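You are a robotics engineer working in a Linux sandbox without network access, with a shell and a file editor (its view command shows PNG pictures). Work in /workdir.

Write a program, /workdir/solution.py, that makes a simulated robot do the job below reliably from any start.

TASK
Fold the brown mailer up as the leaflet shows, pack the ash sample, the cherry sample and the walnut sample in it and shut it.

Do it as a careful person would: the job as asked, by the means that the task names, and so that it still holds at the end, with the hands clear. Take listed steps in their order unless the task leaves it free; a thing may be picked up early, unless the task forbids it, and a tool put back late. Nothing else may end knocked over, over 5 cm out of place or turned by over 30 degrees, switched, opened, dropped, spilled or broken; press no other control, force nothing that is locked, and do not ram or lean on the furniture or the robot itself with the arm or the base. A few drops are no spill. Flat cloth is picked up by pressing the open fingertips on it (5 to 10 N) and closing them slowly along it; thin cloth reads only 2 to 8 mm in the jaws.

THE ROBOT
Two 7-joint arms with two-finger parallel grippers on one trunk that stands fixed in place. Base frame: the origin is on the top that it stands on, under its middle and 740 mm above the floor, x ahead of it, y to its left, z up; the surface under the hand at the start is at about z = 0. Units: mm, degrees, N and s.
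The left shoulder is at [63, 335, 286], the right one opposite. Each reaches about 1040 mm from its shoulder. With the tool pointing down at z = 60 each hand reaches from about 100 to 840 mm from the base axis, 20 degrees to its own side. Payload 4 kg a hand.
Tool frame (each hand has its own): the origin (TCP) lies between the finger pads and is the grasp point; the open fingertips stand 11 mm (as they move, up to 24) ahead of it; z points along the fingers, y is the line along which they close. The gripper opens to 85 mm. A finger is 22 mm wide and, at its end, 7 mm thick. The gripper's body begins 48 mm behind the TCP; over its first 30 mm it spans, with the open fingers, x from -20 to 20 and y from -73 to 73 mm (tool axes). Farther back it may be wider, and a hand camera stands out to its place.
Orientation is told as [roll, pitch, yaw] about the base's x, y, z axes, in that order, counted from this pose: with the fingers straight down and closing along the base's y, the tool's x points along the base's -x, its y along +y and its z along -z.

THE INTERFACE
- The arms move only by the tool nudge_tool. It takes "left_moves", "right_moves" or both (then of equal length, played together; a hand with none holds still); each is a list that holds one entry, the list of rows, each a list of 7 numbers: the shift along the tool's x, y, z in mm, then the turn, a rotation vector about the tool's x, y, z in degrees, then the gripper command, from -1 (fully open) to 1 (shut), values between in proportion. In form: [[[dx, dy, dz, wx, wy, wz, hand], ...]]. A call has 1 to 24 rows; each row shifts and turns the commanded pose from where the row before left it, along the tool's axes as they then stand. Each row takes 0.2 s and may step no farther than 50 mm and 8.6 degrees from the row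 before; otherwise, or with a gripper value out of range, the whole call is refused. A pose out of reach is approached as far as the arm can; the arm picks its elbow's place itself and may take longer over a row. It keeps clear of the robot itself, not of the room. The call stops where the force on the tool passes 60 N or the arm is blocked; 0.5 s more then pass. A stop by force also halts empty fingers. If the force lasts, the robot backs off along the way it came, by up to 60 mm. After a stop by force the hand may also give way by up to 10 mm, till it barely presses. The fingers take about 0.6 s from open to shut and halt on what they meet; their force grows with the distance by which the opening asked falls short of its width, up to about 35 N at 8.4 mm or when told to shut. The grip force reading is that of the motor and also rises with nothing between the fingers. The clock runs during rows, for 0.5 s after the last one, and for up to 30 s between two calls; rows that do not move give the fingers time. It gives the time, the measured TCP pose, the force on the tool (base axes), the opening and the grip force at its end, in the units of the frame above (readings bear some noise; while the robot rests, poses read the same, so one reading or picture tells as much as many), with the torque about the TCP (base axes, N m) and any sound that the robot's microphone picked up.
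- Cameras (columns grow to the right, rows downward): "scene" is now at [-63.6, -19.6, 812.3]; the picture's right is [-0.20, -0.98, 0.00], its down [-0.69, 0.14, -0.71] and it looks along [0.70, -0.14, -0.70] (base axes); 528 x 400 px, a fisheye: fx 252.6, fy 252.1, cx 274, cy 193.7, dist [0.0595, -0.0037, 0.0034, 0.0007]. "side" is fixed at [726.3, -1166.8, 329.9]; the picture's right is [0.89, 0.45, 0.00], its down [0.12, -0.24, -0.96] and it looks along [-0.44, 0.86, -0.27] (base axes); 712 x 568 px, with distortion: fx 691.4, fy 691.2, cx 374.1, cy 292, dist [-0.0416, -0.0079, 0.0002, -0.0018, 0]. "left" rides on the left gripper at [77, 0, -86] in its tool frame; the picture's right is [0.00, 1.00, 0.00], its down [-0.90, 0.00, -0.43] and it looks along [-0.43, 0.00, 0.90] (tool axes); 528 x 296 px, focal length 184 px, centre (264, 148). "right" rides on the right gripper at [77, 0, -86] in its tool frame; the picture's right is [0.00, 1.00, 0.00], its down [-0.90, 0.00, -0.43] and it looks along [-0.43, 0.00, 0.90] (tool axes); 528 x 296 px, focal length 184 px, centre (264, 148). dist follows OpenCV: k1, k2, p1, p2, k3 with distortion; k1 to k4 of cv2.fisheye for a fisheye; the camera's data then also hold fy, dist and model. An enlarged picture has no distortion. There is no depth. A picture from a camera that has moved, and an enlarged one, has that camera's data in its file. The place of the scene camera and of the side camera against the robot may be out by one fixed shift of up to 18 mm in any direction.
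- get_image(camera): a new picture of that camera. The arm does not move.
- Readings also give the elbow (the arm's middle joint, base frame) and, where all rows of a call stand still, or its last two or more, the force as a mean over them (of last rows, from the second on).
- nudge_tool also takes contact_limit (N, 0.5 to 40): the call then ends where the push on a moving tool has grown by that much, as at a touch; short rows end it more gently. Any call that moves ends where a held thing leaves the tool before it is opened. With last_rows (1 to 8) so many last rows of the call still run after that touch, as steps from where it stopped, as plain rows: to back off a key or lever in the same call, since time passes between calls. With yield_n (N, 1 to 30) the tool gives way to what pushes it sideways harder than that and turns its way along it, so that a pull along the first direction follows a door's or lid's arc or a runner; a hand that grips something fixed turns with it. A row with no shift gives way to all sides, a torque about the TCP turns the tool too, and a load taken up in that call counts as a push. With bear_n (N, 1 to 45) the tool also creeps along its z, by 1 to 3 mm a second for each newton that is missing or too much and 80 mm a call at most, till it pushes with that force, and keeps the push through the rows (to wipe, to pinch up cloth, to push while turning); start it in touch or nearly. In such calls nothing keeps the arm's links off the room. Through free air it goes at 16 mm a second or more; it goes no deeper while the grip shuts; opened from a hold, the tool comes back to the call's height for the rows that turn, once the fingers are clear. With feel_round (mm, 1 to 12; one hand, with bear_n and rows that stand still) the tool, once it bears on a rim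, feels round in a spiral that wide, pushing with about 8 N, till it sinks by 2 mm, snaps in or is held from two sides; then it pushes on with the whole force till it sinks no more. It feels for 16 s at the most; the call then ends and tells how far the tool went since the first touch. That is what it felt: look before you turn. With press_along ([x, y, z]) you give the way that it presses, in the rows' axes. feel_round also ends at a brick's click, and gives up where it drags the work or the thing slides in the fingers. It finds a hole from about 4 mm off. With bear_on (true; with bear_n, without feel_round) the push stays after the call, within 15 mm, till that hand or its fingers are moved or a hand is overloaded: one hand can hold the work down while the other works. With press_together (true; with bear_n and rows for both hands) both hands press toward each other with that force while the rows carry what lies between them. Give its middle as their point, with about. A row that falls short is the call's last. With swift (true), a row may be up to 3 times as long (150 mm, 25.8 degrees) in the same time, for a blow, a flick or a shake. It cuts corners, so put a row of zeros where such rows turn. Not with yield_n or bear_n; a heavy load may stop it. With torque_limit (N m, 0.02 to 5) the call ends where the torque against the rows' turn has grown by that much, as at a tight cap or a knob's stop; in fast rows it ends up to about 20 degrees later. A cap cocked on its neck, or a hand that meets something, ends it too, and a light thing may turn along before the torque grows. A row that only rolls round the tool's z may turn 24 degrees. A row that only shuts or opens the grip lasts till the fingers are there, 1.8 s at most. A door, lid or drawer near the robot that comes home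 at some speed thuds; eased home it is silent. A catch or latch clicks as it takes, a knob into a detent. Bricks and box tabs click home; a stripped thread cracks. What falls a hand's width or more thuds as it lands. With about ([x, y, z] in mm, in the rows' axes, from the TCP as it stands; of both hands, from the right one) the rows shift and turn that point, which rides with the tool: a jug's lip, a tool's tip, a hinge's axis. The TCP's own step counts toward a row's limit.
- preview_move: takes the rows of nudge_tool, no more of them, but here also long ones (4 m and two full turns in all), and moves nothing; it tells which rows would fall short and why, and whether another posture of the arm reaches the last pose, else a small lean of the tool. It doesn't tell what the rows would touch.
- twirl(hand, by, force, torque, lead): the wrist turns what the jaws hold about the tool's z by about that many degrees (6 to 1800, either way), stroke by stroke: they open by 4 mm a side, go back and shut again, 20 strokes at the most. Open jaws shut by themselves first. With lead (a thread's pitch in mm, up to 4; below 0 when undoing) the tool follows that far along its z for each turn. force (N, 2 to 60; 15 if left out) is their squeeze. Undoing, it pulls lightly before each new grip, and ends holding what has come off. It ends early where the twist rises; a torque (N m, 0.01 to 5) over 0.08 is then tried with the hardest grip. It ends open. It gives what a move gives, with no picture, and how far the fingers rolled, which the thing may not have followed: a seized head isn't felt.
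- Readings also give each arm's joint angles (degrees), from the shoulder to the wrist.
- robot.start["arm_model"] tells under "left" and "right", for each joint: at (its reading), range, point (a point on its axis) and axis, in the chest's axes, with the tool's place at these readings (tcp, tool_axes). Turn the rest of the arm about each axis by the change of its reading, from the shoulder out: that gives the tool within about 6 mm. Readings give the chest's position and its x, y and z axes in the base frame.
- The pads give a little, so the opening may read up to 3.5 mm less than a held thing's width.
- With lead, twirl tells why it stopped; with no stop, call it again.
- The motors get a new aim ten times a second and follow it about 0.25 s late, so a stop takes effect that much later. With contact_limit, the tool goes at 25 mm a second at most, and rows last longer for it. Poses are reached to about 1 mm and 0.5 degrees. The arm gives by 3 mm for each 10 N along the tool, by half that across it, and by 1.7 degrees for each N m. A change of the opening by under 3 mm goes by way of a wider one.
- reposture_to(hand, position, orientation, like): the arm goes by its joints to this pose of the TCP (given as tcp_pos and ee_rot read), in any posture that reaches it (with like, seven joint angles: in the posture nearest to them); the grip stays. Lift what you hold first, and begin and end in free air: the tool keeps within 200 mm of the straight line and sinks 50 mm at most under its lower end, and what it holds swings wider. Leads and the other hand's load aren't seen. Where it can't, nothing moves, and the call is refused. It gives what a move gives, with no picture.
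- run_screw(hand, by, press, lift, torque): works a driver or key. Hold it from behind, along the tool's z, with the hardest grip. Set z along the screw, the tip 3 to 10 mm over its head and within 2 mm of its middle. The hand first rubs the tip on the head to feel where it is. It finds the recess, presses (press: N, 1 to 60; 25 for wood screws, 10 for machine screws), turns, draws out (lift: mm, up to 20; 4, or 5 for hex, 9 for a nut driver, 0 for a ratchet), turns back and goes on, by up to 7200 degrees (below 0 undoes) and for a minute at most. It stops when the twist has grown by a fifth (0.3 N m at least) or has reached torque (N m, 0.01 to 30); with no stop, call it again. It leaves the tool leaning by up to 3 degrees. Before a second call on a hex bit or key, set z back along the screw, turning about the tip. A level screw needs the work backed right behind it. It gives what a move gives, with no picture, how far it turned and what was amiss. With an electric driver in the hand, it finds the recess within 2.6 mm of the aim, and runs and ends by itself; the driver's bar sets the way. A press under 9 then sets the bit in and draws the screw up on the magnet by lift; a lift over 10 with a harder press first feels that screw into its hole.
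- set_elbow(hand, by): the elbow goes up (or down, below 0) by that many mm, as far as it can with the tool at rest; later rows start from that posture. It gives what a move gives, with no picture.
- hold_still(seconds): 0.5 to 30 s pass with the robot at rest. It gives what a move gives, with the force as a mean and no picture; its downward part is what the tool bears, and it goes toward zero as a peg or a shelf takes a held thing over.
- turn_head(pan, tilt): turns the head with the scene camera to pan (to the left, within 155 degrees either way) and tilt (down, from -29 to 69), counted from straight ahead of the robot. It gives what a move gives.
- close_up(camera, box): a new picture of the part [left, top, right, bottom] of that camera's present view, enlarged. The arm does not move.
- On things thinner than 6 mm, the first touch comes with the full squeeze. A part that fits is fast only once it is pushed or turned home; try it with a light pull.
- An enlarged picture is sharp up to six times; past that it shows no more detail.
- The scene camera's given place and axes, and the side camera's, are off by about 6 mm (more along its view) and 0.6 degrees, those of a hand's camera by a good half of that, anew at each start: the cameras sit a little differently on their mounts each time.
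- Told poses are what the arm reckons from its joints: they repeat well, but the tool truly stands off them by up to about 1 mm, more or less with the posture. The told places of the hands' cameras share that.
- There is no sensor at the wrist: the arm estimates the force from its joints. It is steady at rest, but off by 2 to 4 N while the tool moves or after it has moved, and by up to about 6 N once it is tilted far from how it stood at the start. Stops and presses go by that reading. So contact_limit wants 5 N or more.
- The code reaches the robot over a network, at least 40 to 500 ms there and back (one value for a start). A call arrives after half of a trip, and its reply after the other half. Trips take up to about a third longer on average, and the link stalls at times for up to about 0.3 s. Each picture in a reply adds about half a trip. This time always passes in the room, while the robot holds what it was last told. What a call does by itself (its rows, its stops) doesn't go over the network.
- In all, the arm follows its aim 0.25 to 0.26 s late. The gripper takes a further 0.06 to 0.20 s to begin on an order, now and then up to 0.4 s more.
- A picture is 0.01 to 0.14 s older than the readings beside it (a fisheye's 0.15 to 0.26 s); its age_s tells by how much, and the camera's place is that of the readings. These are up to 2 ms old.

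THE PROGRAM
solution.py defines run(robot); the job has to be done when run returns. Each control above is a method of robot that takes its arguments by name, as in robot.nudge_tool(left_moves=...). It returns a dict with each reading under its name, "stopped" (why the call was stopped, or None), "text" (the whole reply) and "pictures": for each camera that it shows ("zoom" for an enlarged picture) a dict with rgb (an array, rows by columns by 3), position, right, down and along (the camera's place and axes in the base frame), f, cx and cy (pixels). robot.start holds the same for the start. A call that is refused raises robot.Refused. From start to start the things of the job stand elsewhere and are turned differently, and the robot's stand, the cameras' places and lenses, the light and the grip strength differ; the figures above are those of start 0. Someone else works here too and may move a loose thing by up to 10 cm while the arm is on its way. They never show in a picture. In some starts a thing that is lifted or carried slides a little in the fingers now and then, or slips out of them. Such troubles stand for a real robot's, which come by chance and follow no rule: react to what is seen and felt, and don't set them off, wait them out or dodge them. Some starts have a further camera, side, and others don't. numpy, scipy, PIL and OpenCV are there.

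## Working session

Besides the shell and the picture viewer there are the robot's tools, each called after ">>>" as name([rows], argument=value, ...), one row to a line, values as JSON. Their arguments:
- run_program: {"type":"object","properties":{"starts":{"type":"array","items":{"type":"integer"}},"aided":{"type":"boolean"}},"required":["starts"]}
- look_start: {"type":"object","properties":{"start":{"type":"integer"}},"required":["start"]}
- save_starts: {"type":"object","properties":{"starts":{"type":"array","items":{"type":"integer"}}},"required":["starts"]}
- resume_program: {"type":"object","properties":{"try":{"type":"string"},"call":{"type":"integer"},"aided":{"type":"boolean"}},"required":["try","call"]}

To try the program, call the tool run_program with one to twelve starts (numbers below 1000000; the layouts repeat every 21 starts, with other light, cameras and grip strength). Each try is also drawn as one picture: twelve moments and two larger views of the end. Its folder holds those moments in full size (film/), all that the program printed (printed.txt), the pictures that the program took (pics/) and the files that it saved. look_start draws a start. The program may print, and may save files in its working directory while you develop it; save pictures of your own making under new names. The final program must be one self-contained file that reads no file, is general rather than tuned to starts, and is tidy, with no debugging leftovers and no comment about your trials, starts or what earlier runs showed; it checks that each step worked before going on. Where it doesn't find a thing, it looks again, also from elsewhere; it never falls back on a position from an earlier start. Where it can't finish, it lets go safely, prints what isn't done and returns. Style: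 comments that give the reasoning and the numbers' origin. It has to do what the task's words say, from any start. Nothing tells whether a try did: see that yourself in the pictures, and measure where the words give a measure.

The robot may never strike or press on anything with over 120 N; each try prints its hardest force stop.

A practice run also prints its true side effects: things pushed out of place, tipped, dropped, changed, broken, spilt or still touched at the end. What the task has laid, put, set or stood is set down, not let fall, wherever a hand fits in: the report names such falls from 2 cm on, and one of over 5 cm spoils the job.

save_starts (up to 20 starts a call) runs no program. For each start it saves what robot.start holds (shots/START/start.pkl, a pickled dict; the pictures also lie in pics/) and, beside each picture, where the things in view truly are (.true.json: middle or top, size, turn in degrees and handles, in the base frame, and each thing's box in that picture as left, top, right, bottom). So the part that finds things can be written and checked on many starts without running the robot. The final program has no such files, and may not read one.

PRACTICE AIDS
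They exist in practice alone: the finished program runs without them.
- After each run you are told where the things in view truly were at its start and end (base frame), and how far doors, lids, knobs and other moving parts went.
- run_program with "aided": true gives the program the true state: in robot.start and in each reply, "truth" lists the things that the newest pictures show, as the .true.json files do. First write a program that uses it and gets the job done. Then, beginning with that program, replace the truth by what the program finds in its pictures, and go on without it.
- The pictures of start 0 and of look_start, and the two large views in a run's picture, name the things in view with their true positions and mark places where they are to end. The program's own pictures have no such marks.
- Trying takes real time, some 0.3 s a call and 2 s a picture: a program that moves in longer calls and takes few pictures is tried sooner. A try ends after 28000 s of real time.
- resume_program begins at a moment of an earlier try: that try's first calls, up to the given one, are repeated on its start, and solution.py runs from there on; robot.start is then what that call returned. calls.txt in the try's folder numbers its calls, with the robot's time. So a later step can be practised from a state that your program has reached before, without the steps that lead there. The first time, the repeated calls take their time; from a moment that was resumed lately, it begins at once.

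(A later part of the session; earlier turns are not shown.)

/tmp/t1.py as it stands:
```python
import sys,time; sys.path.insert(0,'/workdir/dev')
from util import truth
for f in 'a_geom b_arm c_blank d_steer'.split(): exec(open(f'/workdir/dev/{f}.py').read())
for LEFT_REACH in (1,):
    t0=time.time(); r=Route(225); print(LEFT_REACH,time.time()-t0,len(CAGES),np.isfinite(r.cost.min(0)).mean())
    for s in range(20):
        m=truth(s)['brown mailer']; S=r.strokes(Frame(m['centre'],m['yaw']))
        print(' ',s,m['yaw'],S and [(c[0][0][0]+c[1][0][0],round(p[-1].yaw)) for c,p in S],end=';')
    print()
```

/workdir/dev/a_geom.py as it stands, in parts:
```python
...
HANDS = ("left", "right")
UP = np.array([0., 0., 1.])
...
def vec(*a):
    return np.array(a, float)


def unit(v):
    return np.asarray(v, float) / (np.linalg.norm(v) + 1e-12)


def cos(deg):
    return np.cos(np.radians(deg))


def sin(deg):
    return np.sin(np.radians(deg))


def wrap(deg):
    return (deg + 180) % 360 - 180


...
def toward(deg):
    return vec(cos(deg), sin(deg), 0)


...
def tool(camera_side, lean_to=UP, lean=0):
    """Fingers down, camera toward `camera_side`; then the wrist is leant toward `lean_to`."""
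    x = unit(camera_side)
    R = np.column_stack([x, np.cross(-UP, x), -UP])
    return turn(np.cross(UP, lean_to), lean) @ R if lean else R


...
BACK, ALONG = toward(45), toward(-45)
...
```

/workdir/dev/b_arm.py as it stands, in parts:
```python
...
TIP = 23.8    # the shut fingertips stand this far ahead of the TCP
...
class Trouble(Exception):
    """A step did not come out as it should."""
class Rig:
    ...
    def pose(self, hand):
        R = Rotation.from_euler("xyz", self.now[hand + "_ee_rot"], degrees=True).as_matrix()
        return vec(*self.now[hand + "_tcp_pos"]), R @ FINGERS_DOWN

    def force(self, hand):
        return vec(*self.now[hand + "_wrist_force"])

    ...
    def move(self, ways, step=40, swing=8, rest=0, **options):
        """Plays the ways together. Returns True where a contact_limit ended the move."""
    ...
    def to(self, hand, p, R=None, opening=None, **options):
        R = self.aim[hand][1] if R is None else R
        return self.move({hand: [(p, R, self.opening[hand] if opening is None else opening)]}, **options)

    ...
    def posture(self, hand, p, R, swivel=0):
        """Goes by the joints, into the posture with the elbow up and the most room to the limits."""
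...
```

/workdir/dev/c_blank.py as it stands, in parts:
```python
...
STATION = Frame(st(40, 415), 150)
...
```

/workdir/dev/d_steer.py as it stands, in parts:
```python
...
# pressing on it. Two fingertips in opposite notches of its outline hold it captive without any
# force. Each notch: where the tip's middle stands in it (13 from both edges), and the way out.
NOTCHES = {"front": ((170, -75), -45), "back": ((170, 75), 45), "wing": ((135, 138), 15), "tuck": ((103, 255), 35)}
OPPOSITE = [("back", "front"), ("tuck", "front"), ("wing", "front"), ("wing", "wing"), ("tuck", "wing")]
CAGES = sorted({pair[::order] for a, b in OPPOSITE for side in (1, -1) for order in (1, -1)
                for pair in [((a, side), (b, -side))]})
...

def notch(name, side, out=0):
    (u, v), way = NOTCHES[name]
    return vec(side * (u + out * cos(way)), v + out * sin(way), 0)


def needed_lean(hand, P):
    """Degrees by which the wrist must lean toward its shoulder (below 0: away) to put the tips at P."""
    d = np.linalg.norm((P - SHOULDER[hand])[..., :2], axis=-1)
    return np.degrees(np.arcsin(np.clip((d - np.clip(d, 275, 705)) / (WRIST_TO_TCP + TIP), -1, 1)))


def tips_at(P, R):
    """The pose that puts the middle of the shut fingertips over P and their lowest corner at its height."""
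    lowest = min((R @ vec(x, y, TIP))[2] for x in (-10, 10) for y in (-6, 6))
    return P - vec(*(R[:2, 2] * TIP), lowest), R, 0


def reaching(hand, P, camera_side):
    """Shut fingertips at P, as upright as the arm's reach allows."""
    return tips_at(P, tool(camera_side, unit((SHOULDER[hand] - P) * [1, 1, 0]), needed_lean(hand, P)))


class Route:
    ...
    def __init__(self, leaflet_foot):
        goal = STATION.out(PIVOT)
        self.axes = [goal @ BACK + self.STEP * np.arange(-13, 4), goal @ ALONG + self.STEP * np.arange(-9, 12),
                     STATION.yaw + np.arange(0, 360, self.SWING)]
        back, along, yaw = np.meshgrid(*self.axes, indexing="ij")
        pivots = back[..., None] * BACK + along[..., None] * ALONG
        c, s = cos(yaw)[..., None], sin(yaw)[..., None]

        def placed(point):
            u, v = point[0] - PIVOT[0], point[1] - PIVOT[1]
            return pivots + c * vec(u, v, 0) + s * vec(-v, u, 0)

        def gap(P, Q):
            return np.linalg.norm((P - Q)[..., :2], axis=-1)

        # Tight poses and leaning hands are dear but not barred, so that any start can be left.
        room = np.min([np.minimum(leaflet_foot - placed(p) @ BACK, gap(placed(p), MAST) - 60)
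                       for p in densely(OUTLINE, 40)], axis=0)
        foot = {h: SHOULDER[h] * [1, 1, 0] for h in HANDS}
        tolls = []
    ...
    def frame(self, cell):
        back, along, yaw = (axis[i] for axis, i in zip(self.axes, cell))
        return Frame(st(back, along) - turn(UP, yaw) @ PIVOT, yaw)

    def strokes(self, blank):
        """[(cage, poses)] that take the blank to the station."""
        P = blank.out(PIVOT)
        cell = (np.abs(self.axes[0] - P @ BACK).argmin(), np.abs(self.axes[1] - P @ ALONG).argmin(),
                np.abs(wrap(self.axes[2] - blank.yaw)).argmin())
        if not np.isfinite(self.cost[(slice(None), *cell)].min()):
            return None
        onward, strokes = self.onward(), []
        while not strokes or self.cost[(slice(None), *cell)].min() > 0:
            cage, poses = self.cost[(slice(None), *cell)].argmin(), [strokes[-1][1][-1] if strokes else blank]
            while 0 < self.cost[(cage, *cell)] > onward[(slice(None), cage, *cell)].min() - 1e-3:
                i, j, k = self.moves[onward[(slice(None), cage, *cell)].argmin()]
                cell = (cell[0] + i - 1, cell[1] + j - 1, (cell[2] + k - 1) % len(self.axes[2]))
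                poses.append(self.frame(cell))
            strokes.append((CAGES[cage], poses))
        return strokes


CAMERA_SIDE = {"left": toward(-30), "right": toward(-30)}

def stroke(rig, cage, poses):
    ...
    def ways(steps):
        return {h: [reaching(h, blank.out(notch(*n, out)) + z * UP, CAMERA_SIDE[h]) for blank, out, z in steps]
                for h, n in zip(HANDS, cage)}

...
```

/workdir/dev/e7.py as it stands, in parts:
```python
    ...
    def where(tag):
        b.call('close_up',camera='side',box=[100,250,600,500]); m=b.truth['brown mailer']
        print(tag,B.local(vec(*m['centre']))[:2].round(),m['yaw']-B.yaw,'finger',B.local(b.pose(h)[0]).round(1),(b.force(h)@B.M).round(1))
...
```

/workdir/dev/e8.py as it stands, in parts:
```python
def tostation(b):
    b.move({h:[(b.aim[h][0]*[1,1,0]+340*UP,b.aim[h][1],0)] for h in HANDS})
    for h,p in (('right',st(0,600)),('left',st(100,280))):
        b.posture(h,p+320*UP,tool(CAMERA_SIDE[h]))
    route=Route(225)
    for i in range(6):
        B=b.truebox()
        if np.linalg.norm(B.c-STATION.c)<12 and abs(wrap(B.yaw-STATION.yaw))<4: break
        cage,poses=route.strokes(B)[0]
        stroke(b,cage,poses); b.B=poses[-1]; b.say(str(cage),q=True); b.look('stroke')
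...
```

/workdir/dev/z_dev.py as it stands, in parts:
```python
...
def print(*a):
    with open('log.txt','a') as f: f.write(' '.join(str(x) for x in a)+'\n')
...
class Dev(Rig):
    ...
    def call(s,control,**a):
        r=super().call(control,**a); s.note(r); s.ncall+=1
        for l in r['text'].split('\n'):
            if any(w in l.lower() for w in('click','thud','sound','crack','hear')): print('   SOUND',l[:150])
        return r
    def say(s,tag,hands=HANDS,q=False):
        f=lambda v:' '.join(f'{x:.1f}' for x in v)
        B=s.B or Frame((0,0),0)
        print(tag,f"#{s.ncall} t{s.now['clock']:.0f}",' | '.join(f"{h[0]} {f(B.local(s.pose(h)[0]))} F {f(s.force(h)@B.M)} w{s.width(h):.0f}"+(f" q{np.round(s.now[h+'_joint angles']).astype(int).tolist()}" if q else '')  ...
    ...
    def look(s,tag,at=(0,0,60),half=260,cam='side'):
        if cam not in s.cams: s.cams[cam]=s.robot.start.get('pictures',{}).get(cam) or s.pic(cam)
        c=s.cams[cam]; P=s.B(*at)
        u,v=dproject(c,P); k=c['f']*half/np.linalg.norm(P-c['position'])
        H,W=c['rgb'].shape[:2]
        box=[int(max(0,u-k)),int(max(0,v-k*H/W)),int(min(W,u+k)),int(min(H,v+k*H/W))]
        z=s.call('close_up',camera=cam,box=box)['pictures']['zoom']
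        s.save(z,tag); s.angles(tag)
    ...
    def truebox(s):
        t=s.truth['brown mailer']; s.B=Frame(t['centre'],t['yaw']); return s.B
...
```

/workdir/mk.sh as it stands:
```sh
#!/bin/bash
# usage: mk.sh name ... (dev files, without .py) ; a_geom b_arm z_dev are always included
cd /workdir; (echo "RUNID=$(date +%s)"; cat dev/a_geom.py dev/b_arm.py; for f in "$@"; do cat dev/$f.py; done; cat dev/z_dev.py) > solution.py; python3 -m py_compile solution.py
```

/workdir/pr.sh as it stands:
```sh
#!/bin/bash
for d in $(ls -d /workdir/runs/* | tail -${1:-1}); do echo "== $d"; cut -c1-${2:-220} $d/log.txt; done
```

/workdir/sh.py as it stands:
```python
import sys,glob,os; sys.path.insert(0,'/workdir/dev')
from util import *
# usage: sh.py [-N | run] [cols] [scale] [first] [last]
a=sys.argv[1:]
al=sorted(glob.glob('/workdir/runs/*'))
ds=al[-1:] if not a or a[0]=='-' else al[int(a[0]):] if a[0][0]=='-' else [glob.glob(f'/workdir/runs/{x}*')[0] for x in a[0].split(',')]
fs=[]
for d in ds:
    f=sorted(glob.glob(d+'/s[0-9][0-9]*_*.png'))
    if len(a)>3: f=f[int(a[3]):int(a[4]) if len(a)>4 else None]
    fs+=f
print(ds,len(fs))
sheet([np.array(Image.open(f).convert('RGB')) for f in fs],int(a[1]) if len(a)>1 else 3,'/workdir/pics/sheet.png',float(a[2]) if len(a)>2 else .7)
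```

```bash
cd /workdir && cat > dev/e10.py <<'E'
def main(b):
    B=b.truebox(); U,W=B.U,B.V; h='right'; R=tool(-U)
    b.posture('right',B(-213,100,150),R); b.to(h,B(-213,100,TIP+8),opening=0)
    def tap(u,v):
        p=B(u,v); b.move({h:[(b.aim[h][0]*[1,1,0]+(TIP+7)*UP,R),(p+(TIP+7)*UP,R),(p+(TIP+7)*UP,R),(p+(TIP-.2)*UP,R)]})
        return b.pose(h)[0][2]-TIP>1.4
    for v in (118,124,130,136,142,150,160,170,185,200,215,225,232,240,247,254,300,310):
        lo,hi=86,166
        for i in range(5):
            m=(lo+hi)/2
            if tap(-m-11,v): lo=m
            else: hi=m
        print('v',v-7,v+7,'u extent',(lo+hi)/2)
    b.look('end')
E
./mk.sh c_blank d_steer p1 e10; python3 dry.py 17
```

```text
ok
calls 93 clock 142
```

>>> run_program(starts=[17], aided=true)

```text
start 17: the program ran to its end; ended at 141 s after 93 calls; force stops 0; side effects: none; picture: runs/019_start17/film.png
truly, at the start (base frame, mm): brown mailer middle [282.0, -366.0, 2.0], turned -170.0 degrees; ash sample middle [453.0, -730.0, 8.0], turned 83.0 degrees; brown mailer inside top [282.0, -370.0, 3.0], turned -170.0 degrees; cherry sample middle [518.0, -658.0, 8.0], turned 145.0 degrees; walnut sample middle [663.0, -526.0, 8.0], turned -173.0 degrees; leaflet middle [531.0, -78.0, 133.0], turned -41.0 degrees; brown mailer left lid wing middle [432.0, -532.0, 2.0], turned to 0.0 degrees (shut 90.0, open 0.0); brown mailer left front ear middle [390.0, -249.0, 2.0], turned to -0.0 degrees (shut 90.0, open 0.0); brown mailer lid middle [316.0, -553.0, 2.0], turned to 0.0 degrees (shut 90.0, open 0.0); brown mailer left back ear middle [424.0, -436.0, 2.0], turned to 0.0 degrees (shut 90.0, open 0.0); brown mailer tuck flap middle [333.0, -642.0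, 2.0], turned to -0.0 degrees (shut 90.0, open 0.0); brown mailer back wall middle [299.0, -460.0, 2.0], turned to -0.0 degrees (shut 90.0, open 0.0); brown mailer front wall middle [264.0, -272.0, 2.0], turned to 0.0 degrees (shut 90.0, open 0.0); brown mailer left outer wall middle [417.0, -341.0, 2.0], turned to 0.0 degrees (shut 90.0, open 0.0); brown mailer right lid wing middle [200.0, -575.0, 2.0], turned to 0.0 degrees (shut 90.0, open 0.0); brown mailer left wall top middle [455.0, -334.0, 2.0], turned to 0.0 degrees (shut 90.0, open 0.0)
truly, at the end (base frame, mm): brown mailer middle [281.0, -365.0, 2.0], turned -170.0 degrees; ash sample middle [453.0, -730.0, 8.0], turned 83.0 degrees; brown mailer inside top [282.0, -369.0, 3.0], turned -170.0 degrees; cherry sample middle [539.0, -665.0, 8.0], turned 143.0 degrees; walnut sample middle [663.0, -526.0, 8.0], turned -173.0 degrees; brown mailer tuck flap middle [332.0, -642.0, 2.0], turned to 0.1 degrees (shut 90.0, open 0.0); brown mailer left lid wing middle [432.0, -532.0, 2.0], turned to 0.1 degrees (shut 90.0, open 0.0); brown mailer lid middle [316.0, -553.0, 2.0], turned to -0.1 degrees (shut 90.0, open 0.0); brown mailer left back ear middle [424.0, -435.0, 2.0], turned to 0.1 degrees (shut 90.0, open 0.0); leaflet middle [531.0, -78.0, 133.0], turned -41.0 degrees; brown mailer back wall middle [298.0, -460.0, 2.0], turned to 0.1 degrees (shut 90.0, open 0.0); brown mailer right lid wing middle [200.0, -575.0, 2.0], turned to 0.0 degrees (shut 90.0, open 0.0); brown mailer right back ear middle [173.0, -482.0, 2.0], turned to 0.0 degrees (shut 90.0, open 0.0); brown mailer left outer wall middle [417.0, -340.0, 2.0], turned to 0.0 degrees (shut 90.0, open 0.0); brown mailer left wall top middle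 [454.0, -333.0, 2.0], turned to -0.0 degrees (shut 90.0, open 0.0); brown mailer left front ear middle [389.0, -249.0, 2.0], turned to 0.0 degrees (shut 90.0, open 0.0)
truly, parts that move: brown mailer left lid wing turns from 90 (shut) to 0 (open) degrees: 0 at the start, -0.3 to 0.1 on the way, 0.1 at the end; brown mailer left front ear turns from 90 (shut) to 0 (open) degrees: -0 at the start, -0 to -0 on the way, 0 at the end; brown mailer lid turns from 90 (shut) to 0 (open) degrees: 0 at the start, -0.2 to 0.4 on the way, -0.1 at the end; brown mailer left back ear turns from 90 (shut) to 0 (open) degrees: 0 at the start, -0.2 to 0.1 on the way, 0.1 at the end; brown mailer tuck flap turns from 90 (shut) to 0 (open) degrees: -0 at the start, -0 to 0.2 on the way, 0.1 at the end; brown mailer back wall turns from 90 (shut) to 0 (open) degrees: -0 at the start, -0.2 to 0.1 on the way, 0.1 at the end; brown mailer front wall turns from 90 (shut) to 0 (open) degrees: 0 at the start, 0 to 0 on the way, 0 at the end; brown mailer left outer wall turns from 90 (shut) to 0 (open) degrees: 0 at the start, 0 to 0 on the way, 0 at the end
```

```bash
cd /workdir && ./pr.sh 1
```

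```text
== /workdir/runs/019_start17
v 111 125 u extent 154.75
v 117 131 u extent 142.25
v 123 137 u extent 129.75
v 129 143 u extent 114.75
v 135 149 u extent 124.75
v 143 157 u extent 132.25
v 153 167 u extent 139.75
v 163 177 u extent 147.25
v 178 192 u extent 152.25
v 193 207 u extent 152.25
v 208 222 u extent 152.25
v 218 232 u extent 152.25
v 225 239 u extent 137.25
v 233 247 u extent 117.25
v 240 254 u extent 97.25
v 247 261 u extent 89.75
v 293 307 u extent 127.25
v 303 317 u extent 87.25
  > end  | box 1 -1 2 yaw 0 tilt 0
```

```bash
cd /workdir
python3 - <<'E'
s=open('dev/d_steer.py').read()
a=s.index('# force. Each notch'); b=s.index('OPPOSITE =')
s=s[:a]+'''# force. Each notch: its corner, and the headings in which its two edges face.
NOTCHES = {"front": ((157, -62), (0, -90)), "back": ((157, 62), (0, 90)),
           "wing": ((98.5, 127.7), (85, -51)), "tuck": ((91, 245), (0, 70))}
'''+s[b:]
a=s.index('def notch('); b=s.index('def needed_lean')
s=s[:a]+'''def notch(name, side, out=0, tip_heading=None):
    """Where the middle of the shut tips (22 by 13) stands in a notch, or `out` mm before that."""
    corner, faces = NOTCHES[name]
    normals = np.array([toward(a)[:2] * [side, 1] for a in faces])
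    if tip_heading is None:
        clear = [12, 12]
    else:
        clear = 1 + 11 * abs(normals @ toward(tip_heading)[:2]) + 6.5 * abs(normals @ toward(tip_heading + 90)[:2])
    return vec(*(np.multiply(corner, [side, 1]) + np.linalg.solve(normals, clear) + out * unit(normals.sum(0))), 0)


'''+s[b:]
s=s.replace('''CAMERA_SIDE = {"left": toward(-30), "right": toward(-30)}''','''CAMERA_SIDE = -30    # heading of both hand cameras while steering: away from shoulders and leaflet''')
s=s.replace('''reaching(h, blank.out(notch(*n, out)) + z * UP, CAMERA_SIDE[h]) for blank, out, z in steps]
                for h, n in zip(HANDS, cage)}''','''reaching(h, blank.out(notch(*n, out, CAMERA_SIDE - blank.yaw)) + z * UP, toward(CAMERA_SIDE))
                    for blank, out, z in steps] for h, n in zip(HANDS, cage)}''')
a=s.index('        cell = (np.abs('); b=s.index('        onward, strokes')
s=s[:a]+'''        back, along, yaw = np.meshgrid(*self.axes, indexing="ij")
        off = np.sqrt(((back - P @ BACK) ** 2 + (along - P @ ALONG) ** 2) / self.STEP ** 2
                      + (wrap(yaw - blank.yaw) / self.SWING) ** 2)
        entry = np.where(off < 1.5, self.cost.min(0) + 3 * off, np.inf)    # by way of a grid pose close by
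        if not np.isfinite(entry.min()):
            raise Trouble("the mailer lies where the hands cannot steer it")
        cell = np.unravel_index(entry.argmin(), entry.shape)
'''+s[b:]
s=s.replace('''[strokes[-1][1][-1] if strokes else blank]''','''[self.frame(cell)]''')
s=s.replace('''            strokes.append((CAGES[cage], poses))''','''            strokes.append((CAGES[cage], poses if strokes else [blank] + poses))''')
open('dev/d_steer.py','w').write(s)
s=open('dev/e8.py').read()
s=s.replace("tool(CAMERA_SIDE[h])","tool(toward(CAMERA_SIDE))")
open('dev/e8.py','w').write(s)
E
timeout -s INT 100 python3 -u /tmp/t1.py 2>&1 | tail -20 | tr -d "'"; ./mk.sh c_blank d_steer p1 e8; python3 dry.py 17 1;  python3 dry.py 17 | tail -3
```

```text
1 0.9425973892211914 18 0.9036531279178338
  0 -21.0 [(tw, -98), (ft, 165), (fb, 150)];  1 -57.0 [(bf, -105), (ft, 165), (fb, 150)];  2 -111.0 [(wt, -142), (ft, 165), (fb, 150)];  3 12.0 [(bf, 112), (fb, 150)];  4 89.0 [(fb, 150)];  5 -84.0 [(wt, -105), (ft, 165), (fb, 150)];  6 -80.0 [(ft, 165), (fb, 150)];  7 -17.0 [(wf, 82), (fb, 150)];  8 -46.0 [(wf, -98), (ft, 165), (fb, 150)];  9 -55.0 [(ww, -120), (ft, 165), (fb, 150)];  10 30.0 [(bf, 112), (fb, 150)];  11 -52.0 [(wf, -98), (ft, 165), (fb, 150)];  12 -40.0 [(wf, -98), (ft, 165), (fb, 150)];  13 -43.0 [(tw, -98), (ft, 165), (fb, 150)];  14 -53.0 [(ww, -120), (ft, 165), (fb, 150)];  15 60.0 [(bf, 120), (fb, 150)];  16 -73.0 [(wt, -112), (ft, 165), (fb, 150)];  17 -170.0 [(ft, 165), (fb, 150)];  18 -35.0 [(tw, -98), (ft, 165), (fb, 150)];  19 -28.0 [(tw, -98), (ft, 165), (fb, 150)];
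ok
calls 31 clock 39
DRY call 38 left margin -99 [ 205. -380.   23.] wrist dist 741
ok
calls 61 clock 84
```

>>> run_program(starts=[17], aided=true)

```text
start 17: the program ran to its end; ended at 43 s after 16 calls; force stops 0; side effects: none; picture: runs/020_start17/film.png
truly, at the start (base frame, mm): brown mailer middle [282.0, -366.0, 2.0], turned -170.0 degrees; ash sample middle [453.0, -730.0, 8.0], turned 83.0 degrees; brown mailer inside top [282.0, -370.0, 3.0], turned -170.0 degrees; cherry sample middle [518.0, -658.0, 8.0], turned 145.0 degrees; walnut sample middle [663.0, -526.0, 8.0], turned -173.0 degrees; leaflet middle [531.0, -78.0, 133.0], turned -41.0 degrees; brown mailer left lid wing middle [432.0, -532.0, 2.0], turned to 0.0 degrees (shut 90.0, open 0.0); brown mailer left front ear middle [390.0, -249.0, 2.0], turned to -0.0 degrees (shut 90.0, open 0.0); brown mailer lid middle [316.0, -553.0, 2.0], turned to 0.0 degrees (shut 90.0, open 0.0); brown mailer left back ear middle [424.0, -436.0, 2.0], turned to 0.0 degrees (shut 90.0, open 0.0); brown mailer tuck flap middle [333.0, -642.0, 2.0], turned to -0.0 degrees (shut 90.0, open 0.0); brown mailer back wall middle [299.0, -460.0, 2.0], turned to -0.0 degrees (shut 90.0, open 0.0); brown mailer front wall middle [264.0, -272.0, 2.0], turned to 0.0 degrees (shut 90.0, open 0.0); brown mailer left outer wall middle [417.0, -341.0, 2.0], turned to 0.0 degrees (shut 90.0, open 0.0); brown mailer right lid wing middle [200.0, -575.0, 2.0], turned to 0.0 degrees (shut 90.0, open 0.0); brown mailer left wall top middle [455.0, -334.0, 2.0], turned to 0.0 degrees (shut 90.0, open 0.0)
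truly, at the end (base frame, mm): brown mailer middle [320.0, -267.0, 2.0], turned 150.0 degrees; ash sample middle [453.0, -730.0, 8.0], turned 83.0 degrees; brown mailer inside top [318.0, -270.0, 3.0], turned 150.0 degrees; cherry sample middle [518.0, -658.0, 8.0], turned 145.0 degrees; walnut sample middle [663.0, -526.0, 8.0], turned -173.0 degrees; brown mailer right outer wall middle [200.0, -198.0, 2.0], turned to 0.0 degrees (shut 90.0, open 0.0); brown mailer front wall middle [367.0, -184.0, 2.0], turned to 0.0 degrees (shut 90.0, open 0.0); brown mailer right wall top middle [167.0, -179.0, 2.0], turned to 0.0 degrees (shut 90.0, open 0.0); brown mailer left front ear middle [477.0, -248.0, 2.0], turned to 0.1 degrees (shut 90.0, open 0.0); brown mailer right front ear middle [256.0, -121.0, 2.0], turned to 0.0 degrees (shut 90.0, open 0.0); brown mailer right back ear middle [162.0, -286.0, 2.0], turned to 0.0 degrees (shut 90.0, open 0.0); leaflet middle [531.0, -78.0, 133.0], turned -41.0 degrees; brown mailer back wall middle [272.0, -350.0, 2.0], turned to -0.0 degrees (shut 90.0, open 0.0); brown mailer right inner wall middle [135.0, -161.0, 2.0], turned to 0.0 degrees (shut 90.0, open 0.0); brown mailer left outer wall middle [439.0, -336.0, 2.0], turned to 0.0 degrees (shut 90.0, open 0.0); brown mailer left wall top middle [472.0, -355.0, 2.0], turned to -0.0 degrees (shut 90.0, open 0.0)
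truly, parts that move: brown mailer left lid wing turns from 90 (shut) to 0 (open) degrees: 0 at the start, 0 to 0.3 on the way, 0.3 at the end; brown mailer left front ear turns from 90 (shut) to 0 (open) degrees: -0 at the start, -0 to 0.1 on the way, 0.1 at the end; brown mailer lid turns from 90 (shut) to 0 (open) degrees: 0 at the start, 0 to 0 on the way, -0 at the end; brown mailer left back ear turns from 90 (shut) to 0 (open) degrees: 0 at the start, 0 to 0 on the way, 0 at the end; brown mailer tuck flap turns from 90 (shut) to 0 (open) degrees: -0 at the start, -0 to 0.2 on the way, 0.1 at the end; brown mailer back wall turns from 90 (shut) to 0 (open) degrees: -0 at the start, -0 to -0 on the way, -0 at the end; brown mailer front wall turns from 90 (shut) to 0 (open) degrees: 0 at the start, 0 to 0.1 on the way, 0 at the end; brown mailer left outer wall turns from 90 (shut) to 0 (open) degrees: 0 at the start, 0 to 0 on the way, 0 at the end
```

```bash
cd /workdir && ./pr.sh 1 && python3 sh.py - 4 .55
```

```text
== /workdir/runs/020_start17
(('front', -1), ('tuck', 1)) #7 t27 l -173.7 -80.2 95.1 F 0.2 1.5 0.2 w0 q[54, 69, 3, 27, -3, 77, -23] | r 108.6 257.2 95.9 F -0.2 -0.1 -0.2 w0 q[-58, 20, 13, 136, -6, 38, 46]
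  > stroke  | box 3 16 2 yaw 8 tilt 0
(('front', 1), ('tuck', -1)) #12 t36 l 175.2 -75.2 94.4 F -0.2 0.3 0.0 w0 q[72, 36, 1, 100, -1, 44, -41] | r -110.2 257.1 94.1 F -0.0 0.2 0.4 w0 q[-35, 22, 10, 129, -7, 30, 20]
  > stroke  | box 1 2 2 yaw 0 tilt 0
ready #15 t42 l 90.5 0.5 89.9 F 1.1 1.2 1.2 w0 q[109, 46, 35, 103, 17, 17, -162] | r -59.9 -140.0 80.6 F 0.2 -0.5 0.1 w0 q[13, 33, -13, 110, 12, 38, 26]
Traceback (most recent call last):
  File "solution.py", line 485, in run
    try: main(Dev(robot))
         ~~~~^^^^^^^^^^^^
  File "solution.py", line 419, in main
    press(b,'left',B(65,0,3),RL); b.say('hold',q=True); b.look('hold')
    ~~~~~^^^^^^^^^^^^^^^^^^^^^^^
  File "solution.py", line 386, in press
    b.move({h:[(p+30*UP,R,0),(p+5*UP,R)]}); b.to(h,p-4*UP,contact_limit=6)
    ~~~~~~^^^^^^^^^^^^^^^^^^^^^^^^^^^^^^^^
  File "solution.py", line 192, in move
    raise Trouble("the %s hand stopped short: %s" % (" and ".join(ways), reply["stopped"] or "out of reach"))
<run_path>.Trouble: the left hand stopped short: out of reach

['/workdir/runs/020_start17'] 2
```

View /workdir/pics/sheet.png

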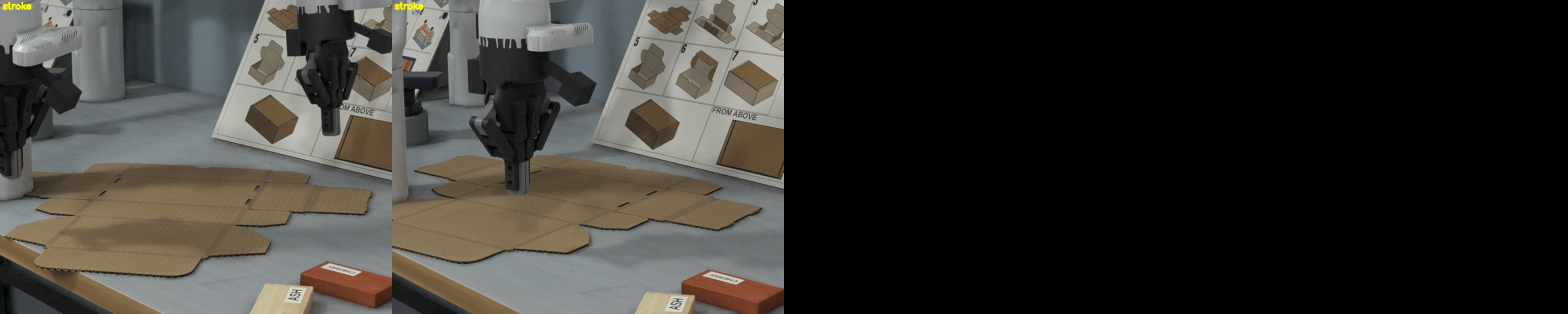

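```bash
cd /workdir
cat > dev/p3.py <<'E'
def pad(P,out,cam,lean=0,deep=0):
    """outer finger's pad at P, `deep` from its tip; hand open"""
    R=tool(cam,out,lean); s=np.sign(R[:,1]@out)
    return P-R@vec(0,s*42.5,11-deep),R,85
def hold(b,h,P,R,n=25):
    p=tips_at(P,R)[0]
    b.move({h:[(p+30*UP,R,0),(p+4*UP,R)]}); b.to(h,p-n/2.5*UP,step=5,rest=1)
def pry(b,h,H,out,L,cam,pre=4,upto=40):
    at=lambda r,z:pad(H*vec(1,1,0)+out*r+z*UP,out,cam,5)
    b.move({h:[at(L+9,30),at(L+9,6),at(L+6,2)]})
    b.move({h:[at(L+3,0),at(L-pre,0)]},step=4); b.say('edge',[h])
    b.move({h:[at((L-pre)*cos(a),(L-pre)*sin(a)) for a in np.linspace(0,upto,9)[1:]]}); b.say('lifted',[h])
    return at
E
cat > dev/e11.py <<'E'
def main(b):
    b.B=STATION; b.look('start'); B=b.truebox(); U,W=B.U,B.V
    RL=tool(toward(-60),toward(100),25)
    b.move({'left':[(B(40,-50,90),RL)]}); hold(b,'left',B(20,-40,3),RL); b.say('hold',q=True)
    at=pry(b,'right',B(-40,250.4),W,61.1,-U); b.look('tuck40',at=(0,150,60))
    b.move({'right':[at(58,36),at(66,20)]}); b.look('free',at=(0,150,60))
    O=B(-40,61.5,1.5)
    tip=lambda a,r,lean:pad(O+r*(W*cos(a)+UP*sin(a)),W,-U,lean,12)
    b.move({'right':[tip(9,256,35),tip(7,243,35)]},step=10); b.say('under',['right'],q=True); b.look('under',at=(0,150,60))
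    for way in([(15,241,35),(25,240,35),(35,239,30),(45,238,25)],[(55,238,20),(65,238,15),(75,238,10),(85,238,5),(97,238,0)],[(110,238,0)],[(75,250,0)]):
        b.move({'right':[tip(*w) for w in way]},step=20); b.look(str(way[-1][0]),at=(0,100,110))
    b.call('hold_still',seconds=20); b.look('20s',at=(0,100,110)); b.say('end',q=True)
E
./mk.sh c_blank d_steer p3 e11; python3 dry.py 17 1
```

```text
DRY call 15 right margin -5 [ 283. -411.  216.] wrist dist 329
DRY call 19 right margin -5 [ 323. -342.  240.] wrist dist 373
ok
calls 22 clock 28
```

>>> resume_program(try="020_start17", call=13, aided=true)

```text
start 17: the program ran to its end; ended at 83 s after 23 calls; force stops 0; side effects: sample box is still touched; picture: runs/021_start17/film.png
truly, at the start (base frame, mm): brown mailer middle [282.0, -366.0, 2.0], turned -170.0 degrees; ash sample middle [453.0, -730.0, 8.0], turned 83.0 degrees; brown mailer inside top [282.0, -370.0, 3.0], turned -170.0 degrees; cherry sample middle [518.0, -658.0, 8.0], turned 145.0 degrees; walnut sample middle [663.0, -526.0, 8.0], turned -173.0 degrees; leaflet middle [531.0, -78.0, 133.0], turned -41.0 degrees; brown mailer left lid wing middle [432.0, -532.0, 2.0], turned to 0.0 degrees (shut 90.0, open 0.0); brown mailer left front ear middle [390.0, -249.0, 2.0], turned to -0.0 degrees (shut 90.0, open 0.0); brown mailer lid middle [316.0, -553.0, 2.0], turned to 0.0 degrees (shut 90.0, open 0.0); brown mailer left back ear middle [424.0, -436.0, 2.0], turned to 0.0 degrees (shut 90.0, open 0.0); brown mailer tuck flap middle [333.0, -642.0, 2.0], turned to -0.0 degrees (shut 90.0, open 0.0); brown mailer back wall middle [299.0, -460.0, 2.0], turned to -0.0 degrees (shut 90.0, open 0.0);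 brown mailer front wall middle [264.0, -272.0, 2.0], turned to 0.0 degrees (shut 90.0, open 0.0); brown mailer left outer wall middle [417.0, -341.0, 2.0], turned to 0.0 degrees (shut 90.0, open 0.0); brown mailer right lid wing middle [200.0, -575.0, 2.0], turned to 0.0 degrees (shut 90.0, open 0.0); brown mailer left wall top middle [455.0, -334.0, 2.0], turned to 0.0 degrees (shut 90.0, open 0.0)
truly, at the end (base frame, mm): brown mailer middle [325.0, -262.0, 2.0], turned 151.0 degrees; ash sample middle [453.0, -730.0, 8.0], turned 83.0 degrees; brown mailer inside top [323.0, -265.0, 3.0], turned 151.0 degrees; cherry sample middle [518.0, -658.0, 8.0], turned 145.0 degrees; walnut sample middle [663.0, -526.0, 8.0], turned -173.0 degrees; brown mailer front wall middle [372.0, -178.0, 2.0], turned to 0.2 degrees (shut 90.0, open 0.0); brown mailer right front ear middle [260.0, -116.0, 2.0], turned to 0.2 degrees (shut 90.0, open 0.0); brown mailer right outer wall middle [204.0, -194.0, 2.0], turned to 0.7 degrees (shut 90.0, open 0.0); brown mailer back wall middle [277.0, -345.0, 2.0], turned to 0.1 degrees (shut 90.0, open 0.0); brown mailer right wall top middle [171.0, -175.0, 2.0], turned to -0.1 degrees (shut 90.0, open 0.0); brown mailer left front ear middle [482.0, -242.0, 2.0], turned to 0.1 degrees (shut 90.0, open 0.0); brown mailer left outer wall middle [445.0, -329.0, 2.0], turned to 0.0 degrees (shut 90.0, open 0.0); brown mailer right back ear middle [167.0, -281.0, 2.0], turned to 0.1 degrees (shut 90.0, open 0.0); brown mailer right inner wall middle [139.0, -157.0, 3.0], turned to 0.0 degrees (shut 90.0, open 0.0); brown mailer left back ear middle [389.0, -407.0, 2.0], turned to 0.0 degrees (shut 90.0, open 0.0); brown mailer left wall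 top middle [478.0, -348.0, 2.0], turned to -0.0 degrees (shut 90.0, open 0.0)
truly, parts that move: brown mailer left lid wing turns from 90 (shut) to 0 (open) degrees: 0 at the start, 0 to 0.3 on the way, 0.2 at the end; brown mailer left front ear turns from 90 (shut) to 0 (open) degrees: -0 at the start, -0 to 0.1 on the way, 0.1 at the end; brown mailer lid turns from 90 (shut) to 0 (open) degrees: 0 at the start, -0.2 to 7.6 on the way, -0.2 at the end; brown mailer left back ear turns from 90 (shut) to 0 (open) degrees: 0 at the start, 0 to 0 on the way, 0 at the end; brown mailer tuck flap turns from 90 (shut) to 0 (open) degrees: -0 at the start, -0 to 7.9 on the way, 0.7 at the end; brown mailer back wall turns from 90 (shut) to 0 (open) degrees: -0 at the start, -0 to 1.3 on the way, 0.1 at the end; brown mailer front wall turns from 90 (shut) to 0 (open) degrees: 0 at the start, 0 to 0.2 on the way, 0.2 at the end; brown mailer left outer wall turns from 90 (shut) to 0 (open) degrees: 0 at the start, 0 to 0 on the way, 0 at the end
```

```bash
cd /workdir && ./pr.sh 1 && python3 sh.py - 4 .55 1
```

```text
== /workdir/runs/021_start17
  > start  | box 1 2 2 yaw 0 tilt 0
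hold #5 t41 l 25.7 -47.2 28.6 F 3.9 -1.6 16.7 w0 q[51, 48, -14, 100, 8, 9, -6] | r -110.2 254.6 94.4 F -0.6 0.6 0.4 w0 q[-35, 22, 10, 129, -7, 30, 20]
edge #7 t44 r -42.8 270.4 14.9 F -1.6 8.6 -0.2 w86
lifted #8 t46 r -43.5 258.7 52.6 F -2.5 11.7 2.2 w86
  > tuck40 tuc=8 lid=8 | box -1 -8 2 yaw 1 tilt 0
  > free  | box -1 -8 2 yaw 1 tilt 0
under #12 t50 r -40.3 267.5 54.7 F 0.2 0.5 0.3 w85 q[-88, 41, -13, 125, -22, 44, 65]
  > under  | box -1 -8 2 yaw 1 tilt 0
  > 45  | box -1 -8 2 yaw 1 tilt 0
  > 97  | box -1 -8 2 yaw 1 tilt 0
  > 110  | box -1 -8 2 yaw 1 tilt 0
  > 75  | box -1 -8 2 yaw 1 tilt 0
  > 20s  | box -2 -7 2 yaw 1 tilt 0
end #23 t83 l 23.3 -48.1 28.7 F 0.7 -3.6 15.2 w0 q[51, 48, -13, 100, 8, 9, -6] | r -38.9 84.5 242.3 F -0.5 -0.6 0.0 w85 q[-55, -3, -45, 121, -2, 61, -19]
['/workdir/runs/021_start17'] 8
```

View /workdir/pics/sheet.png

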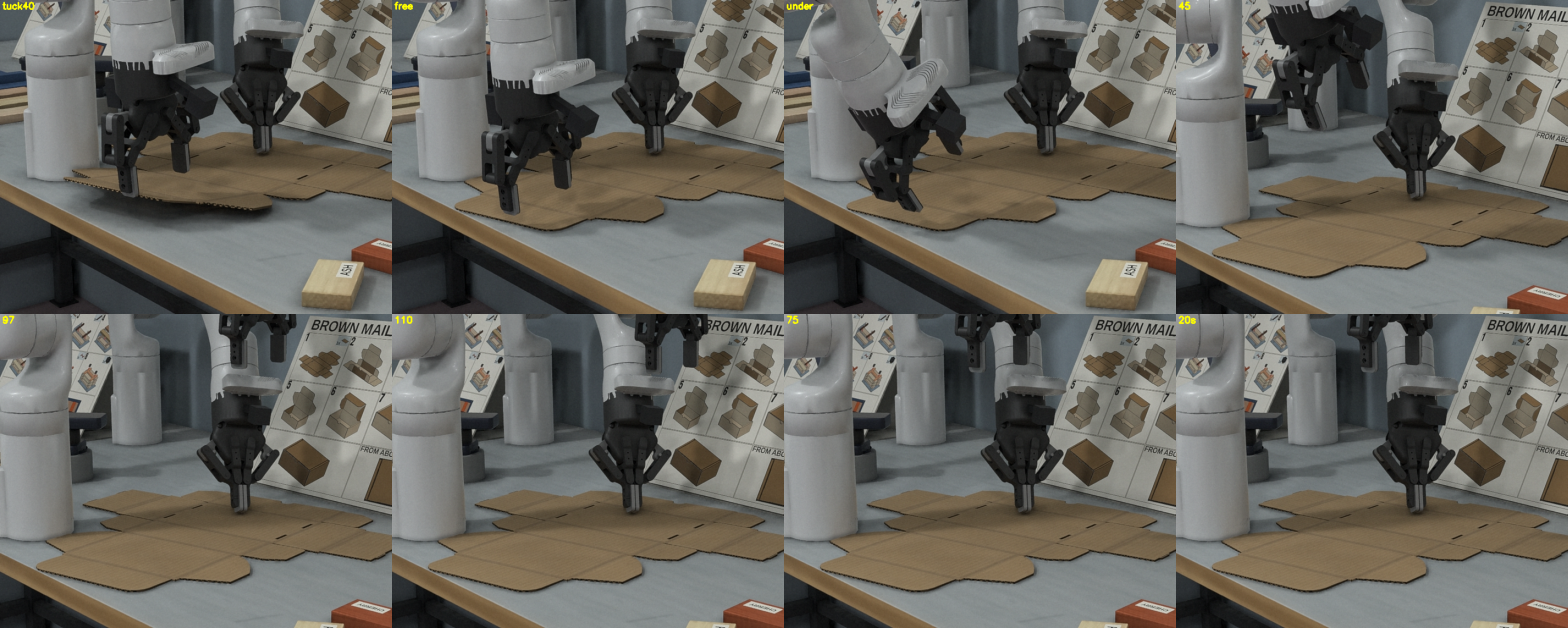

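```bash
cd /workdir && ls && cat mk.sh pr.sh sh.py
```

```text
__pycache__
dev
dry.py
mk.sh
pics
pr.sh
runs
sh.py
shots
show_truth.py
solution.py
start0
#!/bin/bash
# usage: mk.sh name ... (dev files, without .py) ; a_geom b_arm z_dev are always included
cd /workdir; (echo "RUNID=$(date +%s)"; cat dev/a_geom.py dev/b_arm.py; for f in "$@"; do cat dev/$f.py; done; cat dev/z_dev.py) > solution.py; python3 -m py_compile solution.py
#!/bin/bash
for d in $(ls -d /workdir/runs/* | tail -${1:-1}); do echo "== $d"; cut -c1-${2:-220} $d/log.txt; done
import sys,glob,os; sys.path.insert(0,'/workdir/dev')
from util import *
# usage: sh.py [-N | run] [cols] [scale] [first] [last]
a=sys.argv[1:]
al=sorted(glob.glob('/workdir/runs/*'))
ds=al[-1:] if not a or a[0]=='-' else al[int(a[0]):] if a[0][0]=='-' else [glob.glob(f'/workdir/runs/{x}*')[0] for x in a[0].split(',')]
fs=[]
for d in ds:
    f=sorted(glob.glob(d+'/s[0-9][0-9]*_*.png'))
    if len(a)>3: f=f[int(a[3]):int(a[4]) if len(a)>4 else None]
    fs+=f
print(ds,len(fs))
sheet([np.array(Image.open(f).convert('RGB')) for f in fs],int(a[1]) if len(a)>1 else 3,'/workdir/pics/sheet.png',float(a[2]) if len(a)>2 else .7)
```

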